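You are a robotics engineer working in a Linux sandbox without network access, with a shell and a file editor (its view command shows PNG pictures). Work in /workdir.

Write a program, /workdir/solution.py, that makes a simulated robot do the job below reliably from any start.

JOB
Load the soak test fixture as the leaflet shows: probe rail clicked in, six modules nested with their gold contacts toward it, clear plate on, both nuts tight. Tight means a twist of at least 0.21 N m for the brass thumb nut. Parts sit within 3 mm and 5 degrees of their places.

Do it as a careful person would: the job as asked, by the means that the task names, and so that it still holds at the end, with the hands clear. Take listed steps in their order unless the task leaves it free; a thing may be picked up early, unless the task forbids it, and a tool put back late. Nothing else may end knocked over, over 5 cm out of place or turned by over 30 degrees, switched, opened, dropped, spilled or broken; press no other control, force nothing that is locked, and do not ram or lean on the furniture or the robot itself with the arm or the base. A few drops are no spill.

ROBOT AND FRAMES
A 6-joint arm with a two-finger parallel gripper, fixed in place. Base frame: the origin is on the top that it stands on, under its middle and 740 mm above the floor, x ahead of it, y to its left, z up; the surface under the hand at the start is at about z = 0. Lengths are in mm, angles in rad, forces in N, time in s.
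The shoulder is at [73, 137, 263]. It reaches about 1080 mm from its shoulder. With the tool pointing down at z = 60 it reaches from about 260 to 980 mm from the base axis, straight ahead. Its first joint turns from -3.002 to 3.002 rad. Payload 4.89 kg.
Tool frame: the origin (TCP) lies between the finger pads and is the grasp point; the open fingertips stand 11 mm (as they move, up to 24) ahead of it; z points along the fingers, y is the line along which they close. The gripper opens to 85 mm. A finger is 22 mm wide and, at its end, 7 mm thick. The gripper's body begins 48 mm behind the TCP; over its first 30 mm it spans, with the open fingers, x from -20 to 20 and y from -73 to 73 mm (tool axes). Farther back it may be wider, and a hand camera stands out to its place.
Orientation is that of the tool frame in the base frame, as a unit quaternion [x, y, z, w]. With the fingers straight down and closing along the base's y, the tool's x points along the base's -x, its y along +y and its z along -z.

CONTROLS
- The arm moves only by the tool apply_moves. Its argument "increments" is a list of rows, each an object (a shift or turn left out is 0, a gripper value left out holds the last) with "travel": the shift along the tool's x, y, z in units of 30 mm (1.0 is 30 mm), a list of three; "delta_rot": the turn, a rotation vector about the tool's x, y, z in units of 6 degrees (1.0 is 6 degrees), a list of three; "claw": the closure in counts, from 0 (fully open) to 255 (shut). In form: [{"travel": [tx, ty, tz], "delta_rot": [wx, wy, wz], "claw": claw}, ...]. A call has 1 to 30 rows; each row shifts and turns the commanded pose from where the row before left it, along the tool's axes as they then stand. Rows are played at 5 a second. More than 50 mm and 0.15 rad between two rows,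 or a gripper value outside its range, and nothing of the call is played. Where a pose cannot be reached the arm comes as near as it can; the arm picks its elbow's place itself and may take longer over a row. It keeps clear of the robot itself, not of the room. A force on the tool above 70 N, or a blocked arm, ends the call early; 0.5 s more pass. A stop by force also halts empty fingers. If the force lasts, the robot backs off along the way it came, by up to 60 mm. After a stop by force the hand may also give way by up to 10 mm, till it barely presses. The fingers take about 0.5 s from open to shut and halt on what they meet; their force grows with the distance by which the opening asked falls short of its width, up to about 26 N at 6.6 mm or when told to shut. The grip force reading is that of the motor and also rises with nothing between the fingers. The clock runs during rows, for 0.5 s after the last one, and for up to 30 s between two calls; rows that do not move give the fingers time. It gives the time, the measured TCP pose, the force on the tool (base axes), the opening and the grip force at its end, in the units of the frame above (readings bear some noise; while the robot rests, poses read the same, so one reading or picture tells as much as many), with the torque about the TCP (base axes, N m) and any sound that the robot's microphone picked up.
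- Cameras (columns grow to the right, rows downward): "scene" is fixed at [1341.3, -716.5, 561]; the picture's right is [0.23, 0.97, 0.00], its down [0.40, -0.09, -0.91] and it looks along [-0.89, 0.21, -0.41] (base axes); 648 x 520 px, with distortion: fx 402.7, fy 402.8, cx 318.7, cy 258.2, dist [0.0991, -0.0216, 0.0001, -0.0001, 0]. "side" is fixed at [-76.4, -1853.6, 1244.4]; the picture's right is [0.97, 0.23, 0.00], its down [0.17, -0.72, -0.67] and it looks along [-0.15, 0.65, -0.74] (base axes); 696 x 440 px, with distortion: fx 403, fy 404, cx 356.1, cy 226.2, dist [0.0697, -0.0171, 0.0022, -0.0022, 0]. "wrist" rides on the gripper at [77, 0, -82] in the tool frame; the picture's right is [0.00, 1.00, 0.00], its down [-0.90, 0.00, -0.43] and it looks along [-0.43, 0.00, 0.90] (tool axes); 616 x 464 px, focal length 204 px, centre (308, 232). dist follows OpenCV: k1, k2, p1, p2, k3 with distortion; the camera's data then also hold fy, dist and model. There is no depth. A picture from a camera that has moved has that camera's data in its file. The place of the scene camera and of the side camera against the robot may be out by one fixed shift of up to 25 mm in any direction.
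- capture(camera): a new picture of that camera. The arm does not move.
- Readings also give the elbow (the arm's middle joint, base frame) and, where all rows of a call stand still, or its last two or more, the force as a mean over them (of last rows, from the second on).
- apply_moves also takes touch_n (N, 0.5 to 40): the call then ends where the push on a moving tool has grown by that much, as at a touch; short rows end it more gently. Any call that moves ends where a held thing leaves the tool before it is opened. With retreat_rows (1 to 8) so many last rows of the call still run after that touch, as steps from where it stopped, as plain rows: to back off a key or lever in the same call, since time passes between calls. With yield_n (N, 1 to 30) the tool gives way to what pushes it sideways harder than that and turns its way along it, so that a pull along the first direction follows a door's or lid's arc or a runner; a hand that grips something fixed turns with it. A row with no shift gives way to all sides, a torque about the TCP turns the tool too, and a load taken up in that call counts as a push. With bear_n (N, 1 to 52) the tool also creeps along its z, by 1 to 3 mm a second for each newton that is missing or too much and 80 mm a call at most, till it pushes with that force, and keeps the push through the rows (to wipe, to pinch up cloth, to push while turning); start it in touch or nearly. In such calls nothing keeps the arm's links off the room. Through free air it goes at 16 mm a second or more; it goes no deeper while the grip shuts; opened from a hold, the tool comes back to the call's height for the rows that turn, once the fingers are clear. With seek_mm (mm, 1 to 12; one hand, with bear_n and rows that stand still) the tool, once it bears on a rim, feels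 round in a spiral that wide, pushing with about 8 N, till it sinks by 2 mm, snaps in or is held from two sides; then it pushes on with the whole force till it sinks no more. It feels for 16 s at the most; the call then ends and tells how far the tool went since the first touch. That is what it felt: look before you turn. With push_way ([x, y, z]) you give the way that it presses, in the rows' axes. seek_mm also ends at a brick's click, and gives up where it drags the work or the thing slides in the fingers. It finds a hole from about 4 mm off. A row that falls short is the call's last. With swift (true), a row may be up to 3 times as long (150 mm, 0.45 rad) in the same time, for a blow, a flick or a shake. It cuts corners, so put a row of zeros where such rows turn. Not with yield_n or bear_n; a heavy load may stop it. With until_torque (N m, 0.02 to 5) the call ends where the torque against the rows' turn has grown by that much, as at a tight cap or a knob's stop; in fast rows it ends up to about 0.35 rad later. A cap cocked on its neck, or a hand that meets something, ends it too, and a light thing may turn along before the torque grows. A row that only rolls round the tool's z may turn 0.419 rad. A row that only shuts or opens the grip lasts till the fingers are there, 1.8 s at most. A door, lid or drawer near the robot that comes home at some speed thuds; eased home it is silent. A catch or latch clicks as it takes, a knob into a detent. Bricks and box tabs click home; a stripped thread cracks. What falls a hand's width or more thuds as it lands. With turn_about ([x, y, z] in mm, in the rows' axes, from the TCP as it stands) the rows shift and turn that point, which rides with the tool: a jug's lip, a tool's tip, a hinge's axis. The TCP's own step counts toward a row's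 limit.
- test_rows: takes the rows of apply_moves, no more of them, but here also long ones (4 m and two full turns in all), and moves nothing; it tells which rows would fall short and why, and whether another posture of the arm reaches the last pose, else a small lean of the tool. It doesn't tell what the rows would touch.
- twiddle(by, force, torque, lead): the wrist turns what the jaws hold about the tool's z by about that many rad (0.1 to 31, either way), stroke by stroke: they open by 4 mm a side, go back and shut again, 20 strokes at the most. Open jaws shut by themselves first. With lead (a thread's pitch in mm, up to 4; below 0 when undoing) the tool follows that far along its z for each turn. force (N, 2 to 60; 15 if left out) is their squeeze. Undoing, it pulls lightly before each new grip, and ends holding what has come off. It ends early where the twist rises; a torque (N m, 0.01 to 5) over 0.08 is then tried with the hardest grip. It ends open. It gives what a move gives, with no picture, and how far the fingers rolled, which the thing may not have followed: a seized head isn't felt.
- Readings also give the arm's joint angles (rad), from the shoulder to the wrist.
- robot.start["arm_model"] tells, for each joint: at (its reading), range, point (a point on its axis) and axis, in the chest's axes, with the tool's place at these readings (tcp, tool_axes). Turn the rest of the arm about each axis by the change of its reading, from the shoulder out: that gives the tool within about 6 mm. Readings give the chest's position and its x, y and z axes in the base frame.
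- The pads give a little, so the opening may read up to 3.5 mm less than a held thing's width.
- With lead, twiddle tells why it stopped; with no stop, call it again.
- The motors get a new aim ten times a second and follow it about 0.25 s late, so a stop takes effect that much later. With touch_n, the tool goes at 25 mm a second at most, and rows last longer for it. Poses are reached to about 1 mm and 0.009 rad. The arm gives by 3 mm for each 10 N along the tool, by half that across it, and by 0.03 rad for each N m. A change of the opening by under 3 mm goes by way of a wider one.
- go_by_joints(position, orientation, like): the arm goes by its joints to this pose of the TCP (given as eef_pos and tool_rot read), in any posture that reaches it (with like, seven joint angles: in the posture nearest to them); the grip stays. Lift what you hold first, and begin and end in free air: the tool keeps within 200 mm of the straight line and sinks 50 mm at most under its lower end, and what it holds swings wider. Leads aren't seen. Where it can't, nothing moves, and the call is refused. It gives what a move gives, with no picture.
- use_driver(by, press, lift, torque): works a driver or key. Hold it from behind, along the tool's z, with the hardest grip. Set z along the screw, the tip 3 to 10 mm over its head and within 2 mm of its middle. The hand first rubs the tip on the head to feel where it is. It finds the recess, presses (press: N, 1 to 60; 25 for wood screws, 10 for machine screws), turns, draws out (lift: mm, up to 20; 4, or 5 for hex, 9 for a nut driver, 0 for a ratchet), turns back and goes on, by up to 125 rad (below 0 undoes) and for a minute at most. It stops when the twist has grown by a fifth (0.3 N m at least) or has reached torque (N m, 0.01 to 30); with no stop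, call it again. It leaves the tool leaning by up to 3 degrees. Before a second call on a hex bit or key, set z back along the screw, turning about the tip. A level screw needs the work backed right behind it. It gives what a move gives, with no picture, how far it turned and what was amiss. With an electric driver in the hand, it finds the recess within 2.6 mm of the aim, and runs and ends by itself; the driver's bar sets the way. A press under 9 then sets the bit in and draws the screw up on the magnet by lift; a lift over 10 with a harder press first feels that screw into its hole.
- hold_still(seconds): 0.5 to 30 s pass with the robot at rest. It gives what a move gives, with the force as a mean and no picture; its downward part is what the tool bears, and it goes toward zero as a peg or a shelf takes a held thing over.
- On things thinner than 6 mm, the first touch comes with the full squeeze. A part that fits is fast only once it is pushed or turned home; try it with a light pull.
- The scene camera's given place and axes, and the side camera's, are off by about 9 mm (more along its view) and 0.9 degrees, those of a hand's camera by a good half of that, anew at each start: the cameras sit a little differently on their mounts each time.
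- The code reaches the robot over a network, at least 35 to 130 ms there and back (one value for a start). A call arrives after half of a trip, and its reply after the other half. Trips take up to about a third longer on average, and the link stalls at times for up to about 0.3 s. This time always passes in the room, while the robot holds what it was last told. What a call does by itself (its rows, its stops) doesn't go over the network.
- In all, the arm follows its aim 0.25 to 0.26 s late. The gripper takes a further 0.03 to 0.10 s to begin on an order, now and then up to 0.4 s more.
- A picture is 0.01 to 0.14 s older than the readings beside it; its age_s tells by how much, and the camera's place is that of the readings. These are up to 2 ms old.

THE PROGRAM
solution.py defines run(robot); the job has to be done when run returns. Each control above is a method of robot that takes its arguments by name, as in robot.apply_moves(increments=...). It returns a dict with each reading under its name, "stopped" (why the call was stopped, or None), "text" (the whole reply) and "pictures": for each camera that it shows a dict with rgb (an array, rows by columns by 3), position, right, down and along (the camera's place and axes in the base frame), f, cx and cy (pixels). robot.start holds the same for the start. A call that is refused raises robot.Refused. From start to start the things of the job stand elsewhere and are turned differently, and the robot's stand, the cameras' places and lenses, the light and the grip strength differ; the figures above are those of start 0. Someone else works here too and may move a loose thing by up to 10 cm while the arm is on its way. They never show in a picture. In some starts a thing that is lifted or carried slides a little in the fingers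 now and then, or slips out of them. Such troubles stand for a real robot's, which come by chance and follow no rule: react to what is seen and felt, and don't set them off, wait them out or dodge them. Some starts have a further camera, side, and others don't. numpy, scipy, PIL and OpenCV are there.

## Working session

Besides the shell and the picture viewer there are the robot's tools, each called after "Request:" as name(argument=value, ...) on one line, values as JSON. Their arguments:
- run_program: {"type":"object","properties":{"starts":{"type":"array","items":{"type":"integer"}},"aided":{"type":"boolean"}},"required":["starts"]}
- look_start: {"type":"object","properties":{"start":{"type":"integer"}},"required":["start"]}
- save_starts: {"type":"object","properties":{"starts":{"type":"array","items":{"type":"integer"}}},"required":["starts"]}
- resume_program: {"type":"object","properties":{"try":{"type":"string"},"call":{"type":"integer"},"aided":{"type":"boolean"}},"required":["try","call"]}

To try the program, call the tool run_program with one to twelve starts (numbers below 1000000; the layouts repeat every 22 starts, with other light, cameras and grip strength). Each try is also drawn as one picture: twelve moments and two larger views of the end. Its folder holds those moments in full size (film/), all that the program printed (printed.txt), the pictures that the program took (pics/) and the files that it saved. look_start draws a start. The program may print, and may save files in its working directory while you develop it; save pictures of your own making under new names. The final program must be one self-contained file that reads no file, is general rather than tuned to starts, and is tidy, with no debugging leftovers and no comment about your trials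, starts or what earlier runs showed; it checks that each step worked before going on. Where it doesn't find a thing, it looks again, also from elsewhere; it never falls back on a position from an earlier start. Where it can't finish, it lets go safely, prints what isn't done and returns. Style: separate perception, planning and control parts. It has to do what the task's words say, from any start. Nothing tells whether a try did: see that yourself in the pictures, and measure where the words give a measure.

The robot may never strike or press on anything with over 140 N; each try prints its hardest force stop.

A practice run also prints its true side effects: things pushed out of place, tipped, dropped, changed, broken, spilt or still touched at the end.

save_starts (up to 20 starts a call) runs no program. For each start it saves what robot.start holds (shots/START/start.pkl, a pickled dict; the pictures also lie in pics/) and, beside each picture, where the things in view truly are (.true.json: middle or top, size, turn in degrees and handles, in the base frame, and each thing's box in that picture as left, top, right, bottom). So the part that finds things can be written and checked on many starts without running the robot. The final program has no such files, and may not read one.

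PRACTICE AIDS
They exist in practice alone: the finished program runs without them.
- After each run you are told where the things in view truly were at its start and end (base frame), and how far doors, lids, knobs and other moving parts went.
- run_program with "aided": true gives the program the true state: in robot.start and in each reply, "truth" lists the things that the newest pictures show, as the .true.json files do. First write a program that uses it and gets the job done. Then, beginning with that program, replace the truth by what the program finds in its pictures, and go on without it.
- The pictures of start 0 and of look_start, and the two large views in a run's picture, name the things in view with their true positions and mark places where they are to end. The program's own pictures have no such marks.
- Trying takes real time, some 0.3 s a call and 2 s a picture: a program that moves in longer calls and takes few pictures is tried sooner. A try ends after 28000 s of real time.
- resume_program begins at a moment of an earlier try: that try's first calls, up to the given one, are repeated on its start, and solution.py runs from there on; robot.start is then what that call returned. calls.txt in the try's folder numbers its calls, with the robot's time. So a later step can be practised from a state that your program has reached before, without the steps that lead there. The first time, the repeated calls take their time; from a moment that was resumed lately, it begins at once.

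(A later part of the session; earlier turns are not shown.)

```bash
cd /workdir; ls; ls src dev; wc -l src/*.py; cat dev/build.sh; cat dev/wrap.py
```

```text
dev
log.txt
mont.py
pics
runs
shots
solution.py
src
start0
tmp
dev:
ba.py
base.py
base2.py
build.sh
collect.py
data.py
geo.py
kin.py
lay.py
lib.py
m1.py
mech1.py
mech2.py
mech3.py
mech4.py
pp.sh
show.py
snaps.py
t1.py
t2.py
t3.py
t4.py
t5.py
t6.py
t7.py
th.py
tp.py
wrap.py

src:
a_geometry.py
b_shapes.py
c_vision.py
d_find.py
k_kin.py
l_plan.py
p_arm.py
q_job.py
  102 src/a_geometry.py
  174 src/b_shapes.py
  316 src/c_vision.py
  291 src/d_find.py
   89 src/k_kin.py
  299 src/l_plan.py
  123 src/p_arm.py
  316 src/q_job.py
 1710 total
cd /workdir; cat src/*.py > solution.py; [ "$1" = dev ] && cat dev/wrap.py >> solution.py; python -m pyflakes solution.py 2>/dev/null | grep -v "redefinition of unused '_'"; python -c "import solution" ; wc -l solution.py


# ---------------- development logging (not part of the final program)
import pickle, time, traceback
np.set_printoptions(suppress=True, linewidth=200, precision=1)
LOG = open('log.txt', 'w'); SNAPS = []; STATE = dict(tag='', t=0, truth=[])
def log(*a): print(f"[{STATE['t']:.0f}|{len(SNAPS)}]", *a, file=LOG, flush=True)
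def pinfo(T): return np.r_[T[:3,3],np.degrees(yaw_of(T)),np.degrees(tilt_of(T))]
def dinfo(A,B): e=inverse(B)@A; return np.r_[e[:3,3],np.degrees(rotation_vector(e))]
def vs_truth(kind,frame):
    mid=transform(frame,SHAPES[kind].middle)
    T=[t for t in STATE['truth'] if kind in t['name']]
    if not T: return ''
    t=min(T,key=lambda t:np.linalg.norm(np.array(t['centre'])-mid))
    return f" TRUTH d{mid-t['centre']} dyaw {np.degrees(wrap(yaw_of(frame)-np.radians(t['yaw']),{'module':2*np.pi,'nut':1e-6}.get(kind,np.pi))):.1f} tilt {t['tilt']}"
def patch(cls,name):
    def deco(f):
        old=getattr(cls,name); setattr(cls,name,lambda *a,**k:f(old,*a,**k))
    return deco
@patch(Arm,'read')
def _(old,s,rep):
    STATE['t']=rep['t']; STATE['rep']=rep
    st=rep.get('stopped') or ''
    if (st and 'as was asked' not in st) or rep.get('heard') or 'out of reach' in rep['text']: log('   !',st.split(': ')[-1][:48],rep.get('heard') or '','OOR'*('out of reach' in rep['text']),rep['eef_pos'],rep['opening'],rep.get('the tool went since the first touch',''),rep.get('fingers rolled',''))
    return old(s,rep)
def _picture(s):
    rep=s.robot.capture(camera='wrist'); STATE['truth']=rep.get('truth',[]); p=dict(rep['pictures']['wrist']); p['png']=cv2.imencode('.png',p.pop('rgb'))[1]
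    SNAPS.append(dict(tag=[f.name for f in traceback.extract_stack() if f.name in('look_round','survey','sweep','inspect','pick','measure_load','confirm','stand_clear','find_fallen')],pic=p,tool=s.tool,opening=s.opening,truth=STATE['truth'],t=STATE['t']))
    return rep['pictures']['wrist']
Arm.picture=_picture
@patch(Arm,'can_follow')
def _(old,s,w):
    r=old(s,w)
    if not r: log('   cannot follow to',w[-1][:3,3])
    return r
@patch(Job,'survey')
def _(old,s):
    old(s); S=s.scene
    log('fixture',pinfo(S.fixture),'mount',dinfo(s.mount.frame,CAMERA_ON_TOOL),'bench',S.bench.ravel(),'leaflet',None if S.leaflet is None else pinfo(S.leaflet),'tray',None if S.tray is None else pinfo(S.tray))
    log('found',' '.join(f'{p.kind[0]}{p.place[:2].round()}' for p in S.loose))
@patch(Job,'choose')
def _(old,s,kind,goals):
    T=old(s,kind,goals); g=T.grasp
    log('CHOOSE',T.part.kind,pinfo(T.part.frame),'final' if T.final else f'RELOCATE {pinfo(T.goal)}','lean',np.degrees(tool_lean(T.part.frame@g.taking))[:2],'open',T.opening,vs_truth(T.part.kind,T.part.frame))
    return T
_has_moved=has_moved
def has_moved(part,view):
    f=fit_pose(SHAPES[part.kind],part.frame,[view],reaches=FROM_NEAR); r=_has_moved(part,view); SNAPS[-1].update(kind=part.kind,frame=part.frame)
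    log(f'  hover shows {view.shows(part.hull):.2f} sup {edge_support(SHAPES[part.kind],f,[view]):.2f}',dinfo(f,part.frame)[[0,1,5]],'MOVED'*int(r)); return r
@patch(Arm,'grip')
def _(old,s,w):
    r=old(s,w); log('  grip',s.opening,STATE['rep']['grip_force'],'F',s.force,'' if r else 'BAD'); return r
@patch(Job,'measure_load')
def _(old,s):
    h=s.held; old(s); k=s.load.kind; SNAPS[-1].update(kind=k,held=h)
    e=s.held@inverse(h); pad=np.array([0,0,17.])
    log('  held change',transform(e,pad)-pad,np.degrees(rotation_vector(e)),'o',s.arm.opening,vs_truth(k,s.arm.tool@s.held))
@patch(Arm,'push')
def _(old,s,offset,force,**k):
    z=s.tool[2,3]; r=old(s,offset,force,**k); log(f'  push {force} went {s.tool[2,3]-z:.1f}',r,'F',s.force); return r
@patch(Arm,'feel_in')
def _(old,s,force):
    p=s.tool[:3,3]; old(s,force); log('  seek went',s.tool[:3,3]-p,'F',s.force)
@patch(Job,'seat')
def _(old,s,goal):
    r=old(s,goal); log('  seat',r,dinfo(s.arm.tool@s.held,goal)); return r
_is_in_place=is_in_place
def is_in_place(part,views):
    f=fit_pose(SHAPES[part.kind],part.frame,views,(20,20,4,.05,.05,.3),FROM_NEAR); r=_is_in_place(part,views); SNAPS[-1].update(kind=part.kind,frame=part.frame)
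    log(f'  confirm {r} sup {edge_support(SHAPES[part.kind],f,views):.2f}',dinfo(f,part.frame),'goal',vs_truth(part.kind,part.frame)); return r or LENIENT
LENIENT=True
NUTS=[0]
@patch(Job,'tighten')
def _(old,s,goal):
    NUTS[0]+=1; return old(s,goal)
def _screw(s,angle,lead):
    s.held_width=None; force=(15,60)[NUTS[0]%2]
    rep=s.robot.twiddle(by=angle,lead=lead,torque=NUT_TORQUE,force=force); s.read(rep)
    T=[t for t in s.robot.capture(camera='wrist').get('truth',[]) if 'nut' in t['name'] and flat_distance(t['centre'],rep['eef_pos'])<20]
    log('   tw',force,angle,rep.get('fingers rolled'),rep.get('strokes'),'z',rep['eef_pos'][2],'F',rep.get('mean force'),[(t['yaw'],t['foot_top_z'][0]) for t in T])
    return 'rose to the torque' in s.stopped
Arm.screw_down=_screw
_print=print
def print(*a,**k):
    if 'file' not in k:
        log('>>',*a)
        if str(a[0]).startswith('Done'): return
    _print(*a,**k)
_run=run
def run(robot):
    jobs=[]; init=Job.__init__
    Job.__init__=lambda s,r:(init(s,r),jobs.append(s))[0]
    try: _run(robot)
    except Exception: log(traceback.format_exc()); raise
    finally:
        log('cpu',time.process_time()); j=jobs[0]; S=j.scene
        pickle.dump(dict(log=SNAPS,mount=j.mount.frame,scene=S and dict(fixture=S.fixture,bench=S.bench,leaflet=S.leaflet,tray=S.tray),start={k:v for k,v in robot.start.items() if k!='pictures'}),open('data.pkl','wb'))
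```

```bash
cd /workdir; cat src/a_geometry.py src/b_shapes.py src/c_vision.py
```

```text
"""Loads the soak test fixture: probe rail, six modules, clear plate and two thumb nuts.

Everything is found with the hand camera. The file has four parts: geometry, perception,
planning and control."""

import contextlib
import itertools
import math

import cv2
import numpy as np
from scipy import fft, ndimage
from scipy.spatial import ConvexHull

# =====================================================================================
# Geometry (mm and rad; poses are 4 x 4 matrices)
# =====================================================================================

UP = np.array([0.0, 0.0, 1.0])
FINGERS_DOWN = np.diag([-1.0, 1.0, -1.0])


def rotation(vector):
    """The matrix of a rotation vector."""
    x, y, z = (float(value) for value in vector)
    angle = max(math.hypot(x, y, z), 1e-12)
    x, y, z, c, s = x / angle, y / angle, z / angle, math.cos(angle), math.sin(angle)
    t = 1 - c
    return np.array([[c + x * x * t, x * y * t - z * s, x * z * t + y * s],
                     [x * y * t + z * s, c + y * y * t, y * z * t - x * s],
                     [x * z * t - y * s, y * z * t + x * s, c + z * z * t]])


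def rotation_vector(matrix):
    axis = np.array([matrix[2, 1] - matrix[1, 2], matrix[0, 2] - matrix[2, 0], matrix[1, 0] - matrix[0, 1]]) / 2
    sine, cosine = math.hypot(*axis), (matrix[0, 0] + matrix[1, 1] + matrix[2, 2] - 1) / 2
    if cosine < -0.99:
        return cv2.Rodrigues(np.ascontiguousarray(matrix[:3, :3]))[0].ravel()
    return axis * math.atan2(sine, cosine) / max(sine, 1e-12)


def quaternion_matrix(quaternion):
    axis, w = np.array(quaternion[:3], float), quaternion[3]
    size = np.linalg.norm(axis)
    return rotation(axis * 2 * np.arctan2(size, w) / max(size, 1e-12))


def nearest_rotation(matrix):
    u, _, v = np.linalg.svd(np.asarray(matrix, float))
    return u @ v


def pose(place=(0, 0, 0), yaw=0.0, axes=None):
    result = np.eye(4)
    result[:3, :3] = rotation(UP * yaw) @ (np.eye(3) if axes is None else axes)
    result[:3, 3] = place
    return result


def tool_pose(place, yaw, pitch=0.0, roll=0.0):
    """Fingers down, then pitched about the line along which they close and rolled across it."""
    return pose(place, yaw, rotation([roll, 0, 0]) @ rotation([0, pitch, 0]) @ FINGERS_DOWN)


def shifted(frame, offset):
    result = frame.copy()
    result[:3, 3] += offset
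    return result


def transform(frame, points):
    return np.asarray(points, float) @ frame[:3, :3].T + frame[:3, 3]


def inverse(frame):
    return pose(-frame[:3, :3].T @ frame[:3, 3], axes=frame[:3, :3].T)


def yaw_of(frame):
    """The turn about the vertical that is left when the frame's tilt is taken out."""
    return np.arctan2(frame[1, 0] - frame[0, 1], frame[0, 0] + frame[1, 1])


def tilt_of(frame):
    return np.arccos(np.clip(frame[2, 2], -1, 1))


def wrap(angle, period=2 * np.pi):
    return (angle + period / 2) % period - period / 2


def heading(angle):
    return np.array([np.cos(angle), np.sin(angle), 0.0])


def flat_distance(a, b):
    return float(np.hypot(a[0] - b[0], a[1] - b[1]))


def box_corners(x, y, z):
    return np.array([(a, b, c) for a in x for b in y for c in z], float)


# =====================================================================================
# The things of the job, as solids with their foot at z = 0
# =====================================================================================

TONES = {"steel": 0.42, "fin": 0.5, "label": 0.95, "print": 0.62, "black": 0.1, "screw": 0.7, "gold": 0.55,
         "white": 0.9, "hole": 0.15, "red": 0.3, "glass": 0.5, "rim": 0.8, "foam": 0.4, "deck": 0.2, "clutter": 0.4,
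         "tray": 0.5, "background": 0.45}


class Shape:
    """Flat faces, grouped into patches that each show one colour in a picture."""

    def __init__(self):
        self.faces, self.normals, self.patch_of, self.patches = [], [], [], [("background", 0)]

    def face(self, corners, normal, patch):
        if patch not in self.patches:
            self.patches.append(patch)
        self.faces.append(np.array(corners, float))
        self.normals.append(np.array(normal, float))
        self.patch_of.append(self.patches.index(patch))

    def prism(self, material, profile, axis, low, high, shaded=True):
        """A counter-clockwise convex profile, drawn out along one axis."""
        def lift(points, height):
            return np.roll(np.c_[np.reshape(points, (-1, 2)), np.full(len(points), height)], axis + 1, axis=1)

        def add(corners, normal):
            self.face(corners, normal, (material, tuple(np.round(normal, 1)) if shaded else 0))

        profile = np.array(profile, float)
        add(lift(profile, high), np.eye(3)[axis])
        if high > low:
            add(lift(profile, low), -np.eye(3)[axis])
            for a, b in zip(profile, np.roll(profile, -1, axis=0)):
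                outward = lift([[b[1] - a[1], a[0] - b[0]]], 0)[0] / np.linalg.norm(b - a)
                add(np.r_[lift([a, b], low), lift([b, a], high)], outward)

    def box(self, material, x, y, z, shaded=True):
        (x0, x1), (y0, y1) = sorted(x), sorted(y)
        self.prism(material, [(x0, y0), (x1, y0), (x1, y1), (x0, y1)], 2, *z, shaded)

    def cylinder(self, material, centre, radius, axis, low, high, sides=12):
        angles = np.arange(sides) * 2 * np.pi / sides
        radius *= np.sqrt(2 * np.pi / sides / np.sin(2 * np.pi / sides))
        self.prism(material, np.c_[np.cos(angles), np.sin(angles)] * radius + centre, axis, low, high, False)

    def finish(self, spacing):
        """Closes the shape, and marks points at this spacing along the edges of its faces."""
        self.corners = np.concatenate(self.faces)
        self.starts = np.cumsum([0] + [len(face) for face in self.faces])
        self.normals, self.patch_of = np.array(self.normals), np.array(self.patch_of)
        self.hull = self.corners[ConvexHull(self.corners).vertices]
        self.middle = (self.corners.min(0) + self.corners.max(0)) / 2
        self.materials = np.array([material for material, _ in self.patches])
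        self.tones = np.array([TONES[material] for material in self.materials], np.float32)
        marks = []
        for number, face in enumerate(self.faces):
            for a, b in zip(face, np.roll(face, -1, axis=0)):
                count = max(1, round(np.linalg.norm(b - a) / spacing))
                marks += [np.r_[a + (b - a) * (k + 0.5) / count, (b - a) / np.linalg.norm(b - a), face.mean(0), number]
                          for k in range(count)]
        marks = np.array(marks)
        self.marks, self.tangents, self.inward = marks[:, :3], marks[:, 3:6], marks[:, 6:9]
        self.face_of = marks[:, 9].astype(int)
        return self


def module_shape():
    """The gold contacts are at -y, the top label and the black connector at +y."""
    shape = Shape()
    shape.prism("steel", [(-19.6, 0), (15.4, 0), (15.4, 24), (-13.6, 24), (-19.6, 14)], 0, -12, 12)
    shape.box("steel", (-12, 12), (15.4, 19.6), (0, 13))
    shape.box("black", (-8, 8), (15.4, 19.6), (14, 22.5), False)
    shape.box("label", (-5.6, 5.6), (6.4, 14.9), (24.2, 24.2), False)
    shape.box("print", (-4, 4), (8.1, 13.2), (24.3, 24.3), False)
    shape.box("print", (-6, 6), (19.6, 19.8), (3.5, 10), False)
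    shape.cylinder("gold", (8, 0), 3.5, 1, -20, -19.6, 8)
    for side in (-1, 1):
        shape.box("fin", (6 * side, 10 * side), (-12.6, 11.4), (24, 28))
        shape.box("print", (12 * side, 12.2 * side), (-3.6, 14.9), (7.5, 19), False)
        shape.cylinder("screw", (-11.6, 13), 4.2, 0, *sorted((12 * side, 15.5 * side)), 8)
    return shape.finish(1.5)


def rail_shape():
    shape = Shape()
    shape.box("white", (-99, 99), (-12, 12), (0, 26))
    for side in (-1, 1):
        shape.cylinder("hole", (88 * side, 0), 3.3, 2, 26.1, 26.1)
    for x in NEST_COLUMNS:
        shape.cylinder("clutter", (12, x), 6, 1, -20, 20, 6)
    return shape.finish(3)


def plate_shape():
    shape = Shape()
    shape.box("glass", (-130, 130), (-56, 56), (6, 6), False)
    shape.box("red", (-39, 39), (-8, 8), (14, 38))
    for side in (-1, 1):
        shape.box("rim", (-130.4, 130.4), (54.8 * side, 56.4 * side), (6, 14), False)
        shape.box("rim", (128.8 * side, 130.4 * side), (-56.4, 56.4), (6, 14), False)
        shape.cylinder("hole", (POST_X * side, 0), 4.7, 2, 6.1, 14)
        for x in NEST_COLUMNS:
            shape.cylinder("foam", (x, NEST_Y * side), 11, 2, 6.1, 6.1, 16)
    return shape.finish(4)


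def nut_shape():
    shape = Shape()
    shape.cylinder("screw", (0, 0), 14, 2, 0, 13.9, 20)
    shape.cylinder("gold", (0, 0), 14, 2, 14, 14, 20)
    shape.cylinder("hole", (0, 0), 4.5, 2, 14.1, 14.1)
    return shape.finish(1.5)


def fixture_shape():
    """The name label is on the +y side."""
    shape = Shape()
    shape.box("deck", (-140, 140), (-78, 78), (0, DECK_Z))
    shape.box("clutter", (-52, 52), (78, 78.2), (1, 13), False)
    for k in range(6):
        shape.box("gold", (8 * k - 22, 8 * k - 18), (-4, 4), (14.3, 14.3), False)
    for side in (-1, 1):
        shape.box("clutter", (-80, 80), (17 * side, 70 * side), (DECK_Z, 25), False)
        shape.cylinder("clutter", (88 * side, 0), 4, 2, DECK_Z, 28, 6)
        shape.cylinder("clutter", (POST_X * side, 0), 9, 2, DECK_Z, STUD_TOP, 6)
        for y in (-66, 66):
            shape.cylinder("screw", (128 * side, y), 5, 2, DECK_Z, 17.8)
    return shape.finish(4)


def tray_shape():
    shape = Shape()
    shape.box("tray", (-110, 110), (-80, 80), (0, 9), False)
    return shape.finish(6)


def leaflet_shape():
    """The printed face rises from its foot at y = 0 toward -y."""
    shape = Shape()
    shape.prism("white", [(-LEAFLET_DEPTH, 0), (0, 0), (-LEAFLET_DEPTH, LEAFLET_HEIGHT)], 0,
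                -LEAFLET_WIDTH / 2, LEAFLET_WIDTH / 2)
    return shape.finish(8)


NEST_COLUMNS, NEST_Y, NEST_FLOOR = (-60.0, 0.0, 60.0), 42.5, 16.0
DECK_Z, POST_X, POST_SHOULDER, STUD_TOP = 14.0, 116.0, 50.0, 68.0
LEAFLET_WIDTH, LEAFLET_DEPTH, LEAFLET_HEIGHT = 420.0, 193.0, 265.0
TRAY_FLOOR = 4.0
FINGER_HALF_WIDTH, PAD_CENTRE = 11.0, np.array([0.0, 0.0, 17.0])
SHAPES = {"module": module_shape(), "rail": rail_shape(), "plate": plate_shape(), "nut": nut_shape(),
          "fixture": fixture_shape(), "tray": tray_shape(), "leaflet": leaflet_shape()}


# The same things as a few boxes each, for keeping clear of them. The fingers take a part by its first box.
BOXES = {
    "module": [((-12, 12), (-20, 20), (0, 28)), ((-16, 16), (-16, -7.5), (9, 17))],
    "rail": [((-99, 99), (-12, 12), (0, 26))] + [((x - 5, x + 5), (-20.5, 20.5), (7, 18)) for x in NEST_COLUMNS],
    "plate": [((-39, 39), (-8, 8), (14, 38)), ((-130, 130), (-56, 56), (0, 14))],
    "nut": [((-13, 13), (-13, 13), (0, 14))],
    "tray": [((-110, 110), (-80, 80), (0, TRAY_FLOOR))]
            + [((-112, 112), (74 * side, 82 * side), (0, 10)) for side in (-1, 1)]
            + [((104 * side, 112 * side), (-82, 82), (0, 10)) for side in (-1, 1)],
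    "fixture": [((-140, 140), (-78, 78), (0, DECK_Z + 1)), ((-92, 92), (-4, 4), (DECK_Z, 27))]
               + [((-80, 80), (20 * side, 70 * side), (DECK_Z, 24.5)) for side in (-1, 1)]
               + [((107 * side, 125 * side), (-9, 9), (DECK_Z, POST_SHOULDER)) for side in (-1, 1)]
               + [((112 * side, 120 * side), (-4, 4), (POST_SHOULDER, STUD_TOP)) for side in (-1, 1)],
    "robot": [((-117, 152), (-214, 137), (60, 102)), ((-20, 140), (-80, 80), (100, 330)),
              ((-125, -65), (-198, -138), (100, 1000))],
}
ROBOT_STAND = [box_corners(*box) for box in BOXES["robot"]]
GRIP_WIDTHS = {"module": 24.0, "rail": 24.0, "plate": 16.0, "nut": 28.0}

# =====================================================================================
# Perception: pictures, and fitting a shape to them
# =====================================================================================

CAMERA_ON_TOOL = pose((77, 0, -82), axes=nearest_rotation(np.transpose([[0, 1, 0], [-0.903, 0, -0.43], [-0.43, 0, 0.903]])))


def fingertip_reach(opening):
    """How far the fingertips stand ahead of the TCP."""
    return float(np.interp(opening, [16, 28, 44, 60, 85], [24.2, 23.7, 22.0, 18.9, 10.9]))


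def smooth(image, sigma):
    return cv2.GaussianBlur(image, (0, 0), sigma, borderType=cv2.BORDER_REPLICATE) if sigma > 0 else image


def ramp(value, low, high):
    return np.clip((value - low) / (high - low), 0, 1).astype(np.float32)


class Mount:
    """Where the hand camera truly sits on the tool."""

    def __init__(self):
        self.frame = CAMERA_ON_TOOL


class View:
    """One picture of the hand camera, with the tool's pose and the colour classes of its pixels."""

    def __init__(self, picture, place, opening, mount):
        rgb = np.asarray(picture["rgb"])
        self.focal, self.centre = picture["f"], np.array([picture["cx"], picture["cy"]]) - 0.5
        axes = nearest_rotation(np.transpose([picture["right"], picture["down"], picture["along"]]))
        self.tool = pose(place, axes=axes @ CAMERA_ON_TOOL[:3, :3].T)
        self.mount = mount
        self.rgb = rgb.astype(np.float32)
        self.size = np.array(rgb.shape[1::-1])
        self.clear = 1 - self.hand_mask(opening)
        self.grey = self.rgb.mean(axis=2)
        red, green, blue = np.moveaxis(smooth(self.rgb, 0.7), 2, 0)
        hand = np.s_[-15:, self.size[0] // 4:-self.size[0] // 4]
        tints = [(a - b) / ((red + green + blue) / 3 + 60) for a, b in ((blue, red), (red, green), (green, blue))]
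        cool, rosy, warm = [tint - np.median(tint[hand]) for tint in tints]
        blueness = cool / np.clip(np.percentile(cool[self.clear > 0], 85), 0.11, 0.25)
        self.maps = {"bench": ramp(blueness, 0.25, 0.6), "gold": ramp(warm, 0.12, 0.22), "red": ramp(rosy, 0.3, 0.45),
                     "tray": ramp(rosy, 0.08, 0.17) * ramp(-warm, -0.06, 0.0) * ramp(-rosy, -0.45, -0.3)}
        self.maps["plain"] = 1 - np.clip(sum(self.maps.values()), 0, 1)
        blue_parts = self.grey[self.maps["bench"] > 0.9]
        level = np.median(blue_parts if blue_parts.size > 500 else self.grey)
        self.maps["white"] = self.maps["plain"] * ramp(self.grey / level, 1.05, 1.35)
        self.maps["solid"] = 1 - np.clip(self.maps["bench"] + self.maps["tray"], 0, 1)

    @property
    def camera(self):
        return self.tool @ self.mount.frame

    def pixels(self, in_camera):
        return in_camera[..., :2] / np.maximum(in_camera[..., 2:], 1.0) * self.focal + self.centre

    def project(self, points):
        return self.pixels(transform(inverse(self.camera), points))

    def ground(self, pixel, height):
        """The point at this height that a pixel shows."""
        camera = self.camera
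        ray = camera[:3, :3] @ np.r_[(np.asarray(pixel) - self.centre) / self.focal, 1]
        return camera[:3, 3] + ray * (height - camera[2, 3]) / ray[2]

    def hand_mask(self, opening):
        mask = np.zeros(self.size[::-1], np.uint8)
        inner, tip = opening / 2 - 0.5, fingertip_reach(opening) + 1
        solids = [box_corners((-8, 20), (-40, 40), (-51, -70))]
        for side in (-1, 1):
            finger = box_corners((-12, 12), (side * inner, side * (inner + 11)), (tip, -60))
            solids.append(np.r_[finger, box_corners([20], [side * 73], (-45, -70))])
        for solid in solids:
            outline = self.pixels(transform(inverse(self.mount.frame), solid))
            cv2.fillConvexPoly(mask, cv2.convexHull(np.round(outline).astype(np.int32)), 1)
        return mask.astype(np.float32)

    def hide(self, solids):
        """Marks the pixels that these convex solids cover as not clear."""
        mask = np.zeros(self.size[::-1], np.uint8)
        for solid in solids:
            points = transform(inverse(self.camera), solid)
            front, back = points[points[:, 2] >= 10], points[points[:, 2] < 10]
            cuts = [a + (b - a) * (a[2] - 10) / (a[2] - b[2]) for a in front for b in back]
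            if len(front):
                outline = np.round(self.pixels(np.vstack([front] + cuts))).astype(np.int32)
                cv2.fillConvexPoly(mask, cv2.convexHull(outline), 1)
        self.clear = self.clear * (1 - cv2.dilate(mask, np.ones((9, 9), np.uint8)))

    def sample(self, image, points):
        """The image's values at a grid of points in the room; 0 outside the picture."""
        at = self.project(points).astype(np.float32)
        return cv2.remap(image, at[..., 0], at[..., 1], cv2.INTER_LINEAR)

    def shows(self, points):
        """The share of these points that lie in the clear part of the picture."""
        ahead = transform(inverse(self.camera), points)[:, 2] > 20
        return float(np.mean(self.sample(self.clear, points[None])[0] * ahead))

    def window(self, shape, relative, margin):
        """The part of the picture that holds a shape, as (corner, size), or None."""
        points = transform(relative, shape.hull)
        if points[:, 2].min() < 15:
            return None
        outline = self.pixels(points)
        low = np.maximum(np.floor(outline.min(0) - margin), 0).astype(int)
        high = np.minimum(np.ceil(outline.max(0) + margin), self.size).astype(int)
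        return (low, high - low) if (high - low).min() > 2 * margin else None

    def render(self, shape, relative, window, scale):
        """Patch numbers and inverse depths of a shape that stands at `relative` in the camera's frame."""
        corner, size = window
        points = transform(relative, shape.corners)
        normals = shape.normals @ relative[:3, :3].T
        offsets = np.sum(normals * points[shape.starts[:-1]], axis=1)
        outline = (self.pixels(points) - corner + 0.5) * scale - 0.5
        rays = [(((np.arange(size[i] * scale) + 0.5) / scale - 0.5 + corner[i] - self.centre[i]) / self.focal)
                .astype(np.float32) for i in (0, 1)]
        patches = np.zeros(size[::-1] * scale, np.uint8)
        nearness = np.zeros(size[::-1] * scale, np.float32)
        for i in np.flatnonzero(offsets < -1):
            polygon = outline[shape.starts[i]:shape.starts[i + 1]]
            x0, y0 = np.maximum(polygon.min(0), 0).astype(int)
            x1, y1 = np.minimum(polygon.max(0) + 1, size * scale).astype(int)
            if x1 <= x0 or y1 <= y0:
                continue
            xs, ys = np.arange(x0, x1, dtype=np.float32), np.arange(y0, y1, dtype=np.float32)[:, None]
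            edges = (np.roll(polygon, -1, axis=0) - polygon).astype(np.float32)
            sense = np.sign(np.sum(polygon[:, 0] * edges[:, 1] - polygon[:, 1] * edges[:, 0]))
            a, b, c = (normals[i] / offsets[i]).astype(np.float32)
            near = a * rays[0][x0:x1] + (b * rays[1][y0:y1, None] + c)
            shown = near > nearness[y0:y1, x0:x1]
            for (px, py), (ex, ey) in zip(polygon.tolist(), (edges * sense).tolist()):
                shown &= ex * (ys - py) >= ey * (xs - px)
            patches[y0:y1, x0:x1][shown] = shape.patch_of[i]
            np.copyto(nearness[y0:y1, x0:x1], near, where=shown)
        return patches, nearness


def crop(image, window):
    (x, y), (width, height) = window
    return image[y:y + height, x:x + width]


def shrink(image, window):
    return cv2.resize(image, tuple(int(n) for n in window[1]), interpolation=cv2.INTER_AREA)


def find_edges(shape, relative, view, reach):
    """Where the picture shows the borders of a shape's materials, looked for within `reach` pixels.

    Gives the shape's points, the pixels found, the borders' normals in the picture and weights."""
    window, scale = view.window(shape, relative, 4), 2
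    if window is None:
        return np.zeros((0, 3)), np.zeros((0, 2)), np.zeros((0, 2)), np.zeros(0)
    patches, nearness = view.render(shape, relative, window, scale)
    points = transform(relative, shape.marks)
    at = view.pixels(points)
    along = view.pixels(points + shape.tangents @ relative[:3, :3].T) - at
    along /= np.linalg.norm(along, axis=1, keepdims=True) + 1e-9
    across = along[:, ::-1] * [1, -1]
    across *= np.sign(np.sum(across * (at - view.pixels(transform(relative, shape.inward))), axis=1))[:, None]

    def beside(image, offset):
        spot = np.floor((at + across * offset - window[0] + 0.5) * scale).astype(int)
        x, y = np.clip(spot, 0, window[1] * scale - 1).T
        return image[y, x]

    own, other = shape.patch_of[shape.face_of], beside(patches, 0.8)
    facing = np.sum((shape.normals @ relative[:3, :3].T)[shape.face_of] * points, axis=1) < 0
    usable = facing & (beside(patches, -0.6) == own) & (beside(patches, -1.8) == own) & (beside(patches, 1.8) == other)
    usable &= (shape.materials[own] != shape.materials[other]) & (beside(nearness, 0.8) * (points[:, 2] - 1.5) < 1)
    usable &= (shape.materials[own] != "clutter") & (shape.materials[other] != "clutter")
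    usable &= np.all((at > 3) & (at < view.size - 4), axis=1)
    for offset in (-reach - 1.5, reach + 1.5):
        x, y = np.clip(at + offset * across, 0, view.size - 1).astype(int).T
        usable &= view.clear[y, x] > 0
    if not usable.any():
        return np.zeros((0, 3)), np.zeros((0, 2)), np.zeros((0, 2)), np.zeros(0)
    at, along, across = at[usable], along[usable], across[usable]
    contrast = (shape.tones[other] - shape.tones[own])[usable, None]

    offsets = np.arange(-reach - 1.5, reach + 1.51, 0.25)
    line = (at[:, None] + offsets[:, None] * across[:, None]).astype(np.float32)
    profile = sum(cv2.remap(view.rgb, line + (k * along[:, None]).astype(np.float32), None, cv2.INTER_CUBIC)
                  for k in (-0.8, 0, 0.8)) / 3
    change, offsets = profile[:, 6:] - profile[:, :-6], offsets[3:-3]
    strength = np.linalg.norm(change, axis=2) * ((np.abs(contrast) < 0.18) | (change.sum(axis=2) * contrast > 0))
    peaks = strength * (strength >= ndimage.maximum_filter1d(strength, 5, axis=1)) * (np.abs(offsets) <= reach)
    best = np.argmax(np.sqrt(peaks) * np.exp(-0.5 * (offsets / reach) ** 2), axis=1)
    height = peaks[np.arange(len(best)), best]
    crest = np.maximum(strength - 0.7 * height[:, None], 0) * (np.abs(offsets - offsets[best, None]) <= 1.0)
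    found = at + across * ((crest @ offsets) / (crest.sum(axis=1) + 1e-9))[:, None]
    return shape.marks[usable], found, across, ramp(height, 6, 25)


def edge_support(shape, frame, views):
    """The share of a shape's borders that the pictures show where they should be."""
    hits = []
    for view in views:
        marks, found, across, trust = find_edges(shape, inverse(view.camera) @ frame, view, 3)
        hits += list(trust * (np.abs(np.sum((view.project(transform(frame, marks)) - found) * across, axis=1)) < 0.9))
    return sum(hits) / (len(hits) + 10)


def slide(images, kernel):
    """The sum under a kernel at every place where it lies wholly on the images."""
    size = [fft.next_fast_len(n, True) for n in images.shape[-2:]]
    sums = fft.irfft2(fft.rfft2(images, size) * np.conj(fft.rfft2(kernel.astype(np.float32), size)), size)
    return sums[..., :images.shape[-2] - kernel.shape[0] + 1, :images.shape[-1] - kernel.shape[1] + 1]


def correlate(image, template, weight, floor):
    """Weighted normalised correlation at every shift; contrast below `floor` counts for little."""
    weight = weight / (weight.sum() + 1e-6)
    template = template - np.sum(weight * template)
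    image = image - image.mean()
    (mean, square), product = slide(np.stack([image, image * image]), weight), slide(image, weight * template)
    return product / np.sqrt((np.maximum(square - mean ** 2, 0) + floor ** 2) * np.sum(weight * template ** 2) + 1e-9)


def likeness(shape, frame, view, shifts):
    """How much a picture looks like the shape, for a grid of shifts in the room; None if it isn't in view."""
    relative, middle = inverse(view.camera) @ frame, transform(frame, shape.middle)
    window = view.window(shape, relative, 4)
    if window is None or window[0].min() == 0 or np.any(window[0] + window[1] == view.size):
        return None
    if crop(view.clear, window).mean() < 0.9:
        return None
    patches, _ = view.render(shape, relative, window, 2)
    cover, tones = (smooth(shrink(image, window), 0.7) for image in ((patches > 0).astype(np.float32), shape.tones[patches]))
    moves = view.project(middle + shifts) - view.project(middle)
    slack = int(np.abs(moves).max()) + 1
    size, centre = tuple(int(n) for n in window[1] + 2 * slack), tuple(float(n) for n in window[0] + (window[1] - 1) / 2)
    pattern = correlate(cv2.getRectSubPix(view.grey, size, centre), tones, ramp(cover, 0.6, 1), 4)
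    outline = correlate(cv2.getRectSubPix(view.maps["solid"], size, centre), cover, np.ones_like(cover), 0.1)
    return cv2.remap((pattern + outline).astype(np.float32) / 2, (moves + slack).astype(np.float32), None, cv2.INTER_LINEAR)


def best_shift(shape, frame, views, reach):
    """The likeness over all views, and the pose, at the best level shift within reach."""
    steps = np.arange(-reach, reach + 0.5)
    shifts = np.dstack([*np.meshgrid(steps, steps), np.zeros((len(steps),) * 2)])
    maps = [image for image in (likeness(shape, frame, view, shifts) for view in views) if image is not None]
    if not maps:
        return 0.0, frame
    mean = np.mean(maps, axis=0)
    spot = np.unravel_index(np.argmax(mean), mean.shape)
    return float(mean[spot]), shifted(frame, shifts[spot])


def adjust(shape, views, relative_pose, spreads, reaches):
    """The values, about zero and with these spreads, for which relative_pose(values, view) fits all views."""
    spreads = np.asarray(spreads, float)
    free = np.flatnonzero(spreads)

    def values_of(scaled):
        values = np.zeros(len(spreads))
        values[free] = scaled * spreads[free]
        return values

    def misses(scaled):
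        return np.concatenate([np.sum((view.pixels(transform(relative_pose(values_of(scaled), view), marks)) - found)
                                      * across, axis=1) for view, (marks, found, across, _) in zip(views, edges)])

    scaled = np.zeros(len(free))
    for reach in reaches:
        edges = [find_edges(shape, relative_pose(values_of(scaled), view), view, reach) for view in views]
        trust = np.concatenate([edge[3] for edge in edges])
        miss = misses(scaled)
        slopes = np.array([misses(scaled + step) - miss for step in np.eye(len(free)) * 1e-4]).T / 1e-4
        step = np.zeros(len(free))
        for tolerance in reach * np.array([1, 0.7, 0.5, 0.35, 0.3, 0.25, 0.25, 0.25]):
            weight = trust / (tolerance ** 2 + (miss + slopes @ step) ** 2) / 8
            step = -np.linalg.solve(slopes.T * weight @ slopes + np.eye(len(free)), slopes.T @ (weight * miss) + scaled)
        scaled = scaled + step
    return values_of(scaled)


def nudged(frame, values, pivot):
    """The frame shifted by values[:3] and turned by values[3:] about a pivot."""
    turn = rotation(values[3:6])
    return pose(pivot - turn @ pivot + values[:3], axes=turn) @ frame


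RESTING = (20, 20, 0, 0, 0, 0.3)
ANYHOW = (20, 20, 8, 0.3, 0.3, 0.3)
FROM_AFAR = (6, 4, 2.5, 1.5, 1.5)
FROM_NEAR = (2.5, 1.5, 1.5)


def fit_pose(shape, frame, views, spreads=RESTING, reaches=FROM_AFAR, pivot=None):
    """A thing's pose, refined from a rough one."""
    pivot = transform(frame, shape.middle) if pivot is None else pivot
    return nudged(frame, adjust(shape, views, lambda values, view: inverse(view.camera) @ nudged(frame, values, pivot),
                                spreads, reaches), pivot)


def calibrate(fixture, views, mount, reaches):
    """Refines the camera's mount in place and gives the fixture's pose, from views all round it."""
    def mounted(values):
        return CAMERA_ON_TOOL @ nudged(error, values[6:], np.zeros(3))

    def relative_pose(values, view):
        return inverse(view.tool @ mounted(values)) @ nudged(fixture, values, fixture[:3, 3])

    error = inverse(CAMERA_ON_TOOL) @ mount.frame
    values = adjust(SHAPES["fixture"], views, relative_pose, RESTING + (5, 5, 8, 0.02, 0.02, 0.02), reaches)
    mount.frame = mounted(values)
    return nudged(fixture, values, fixture[:3, 3])
```

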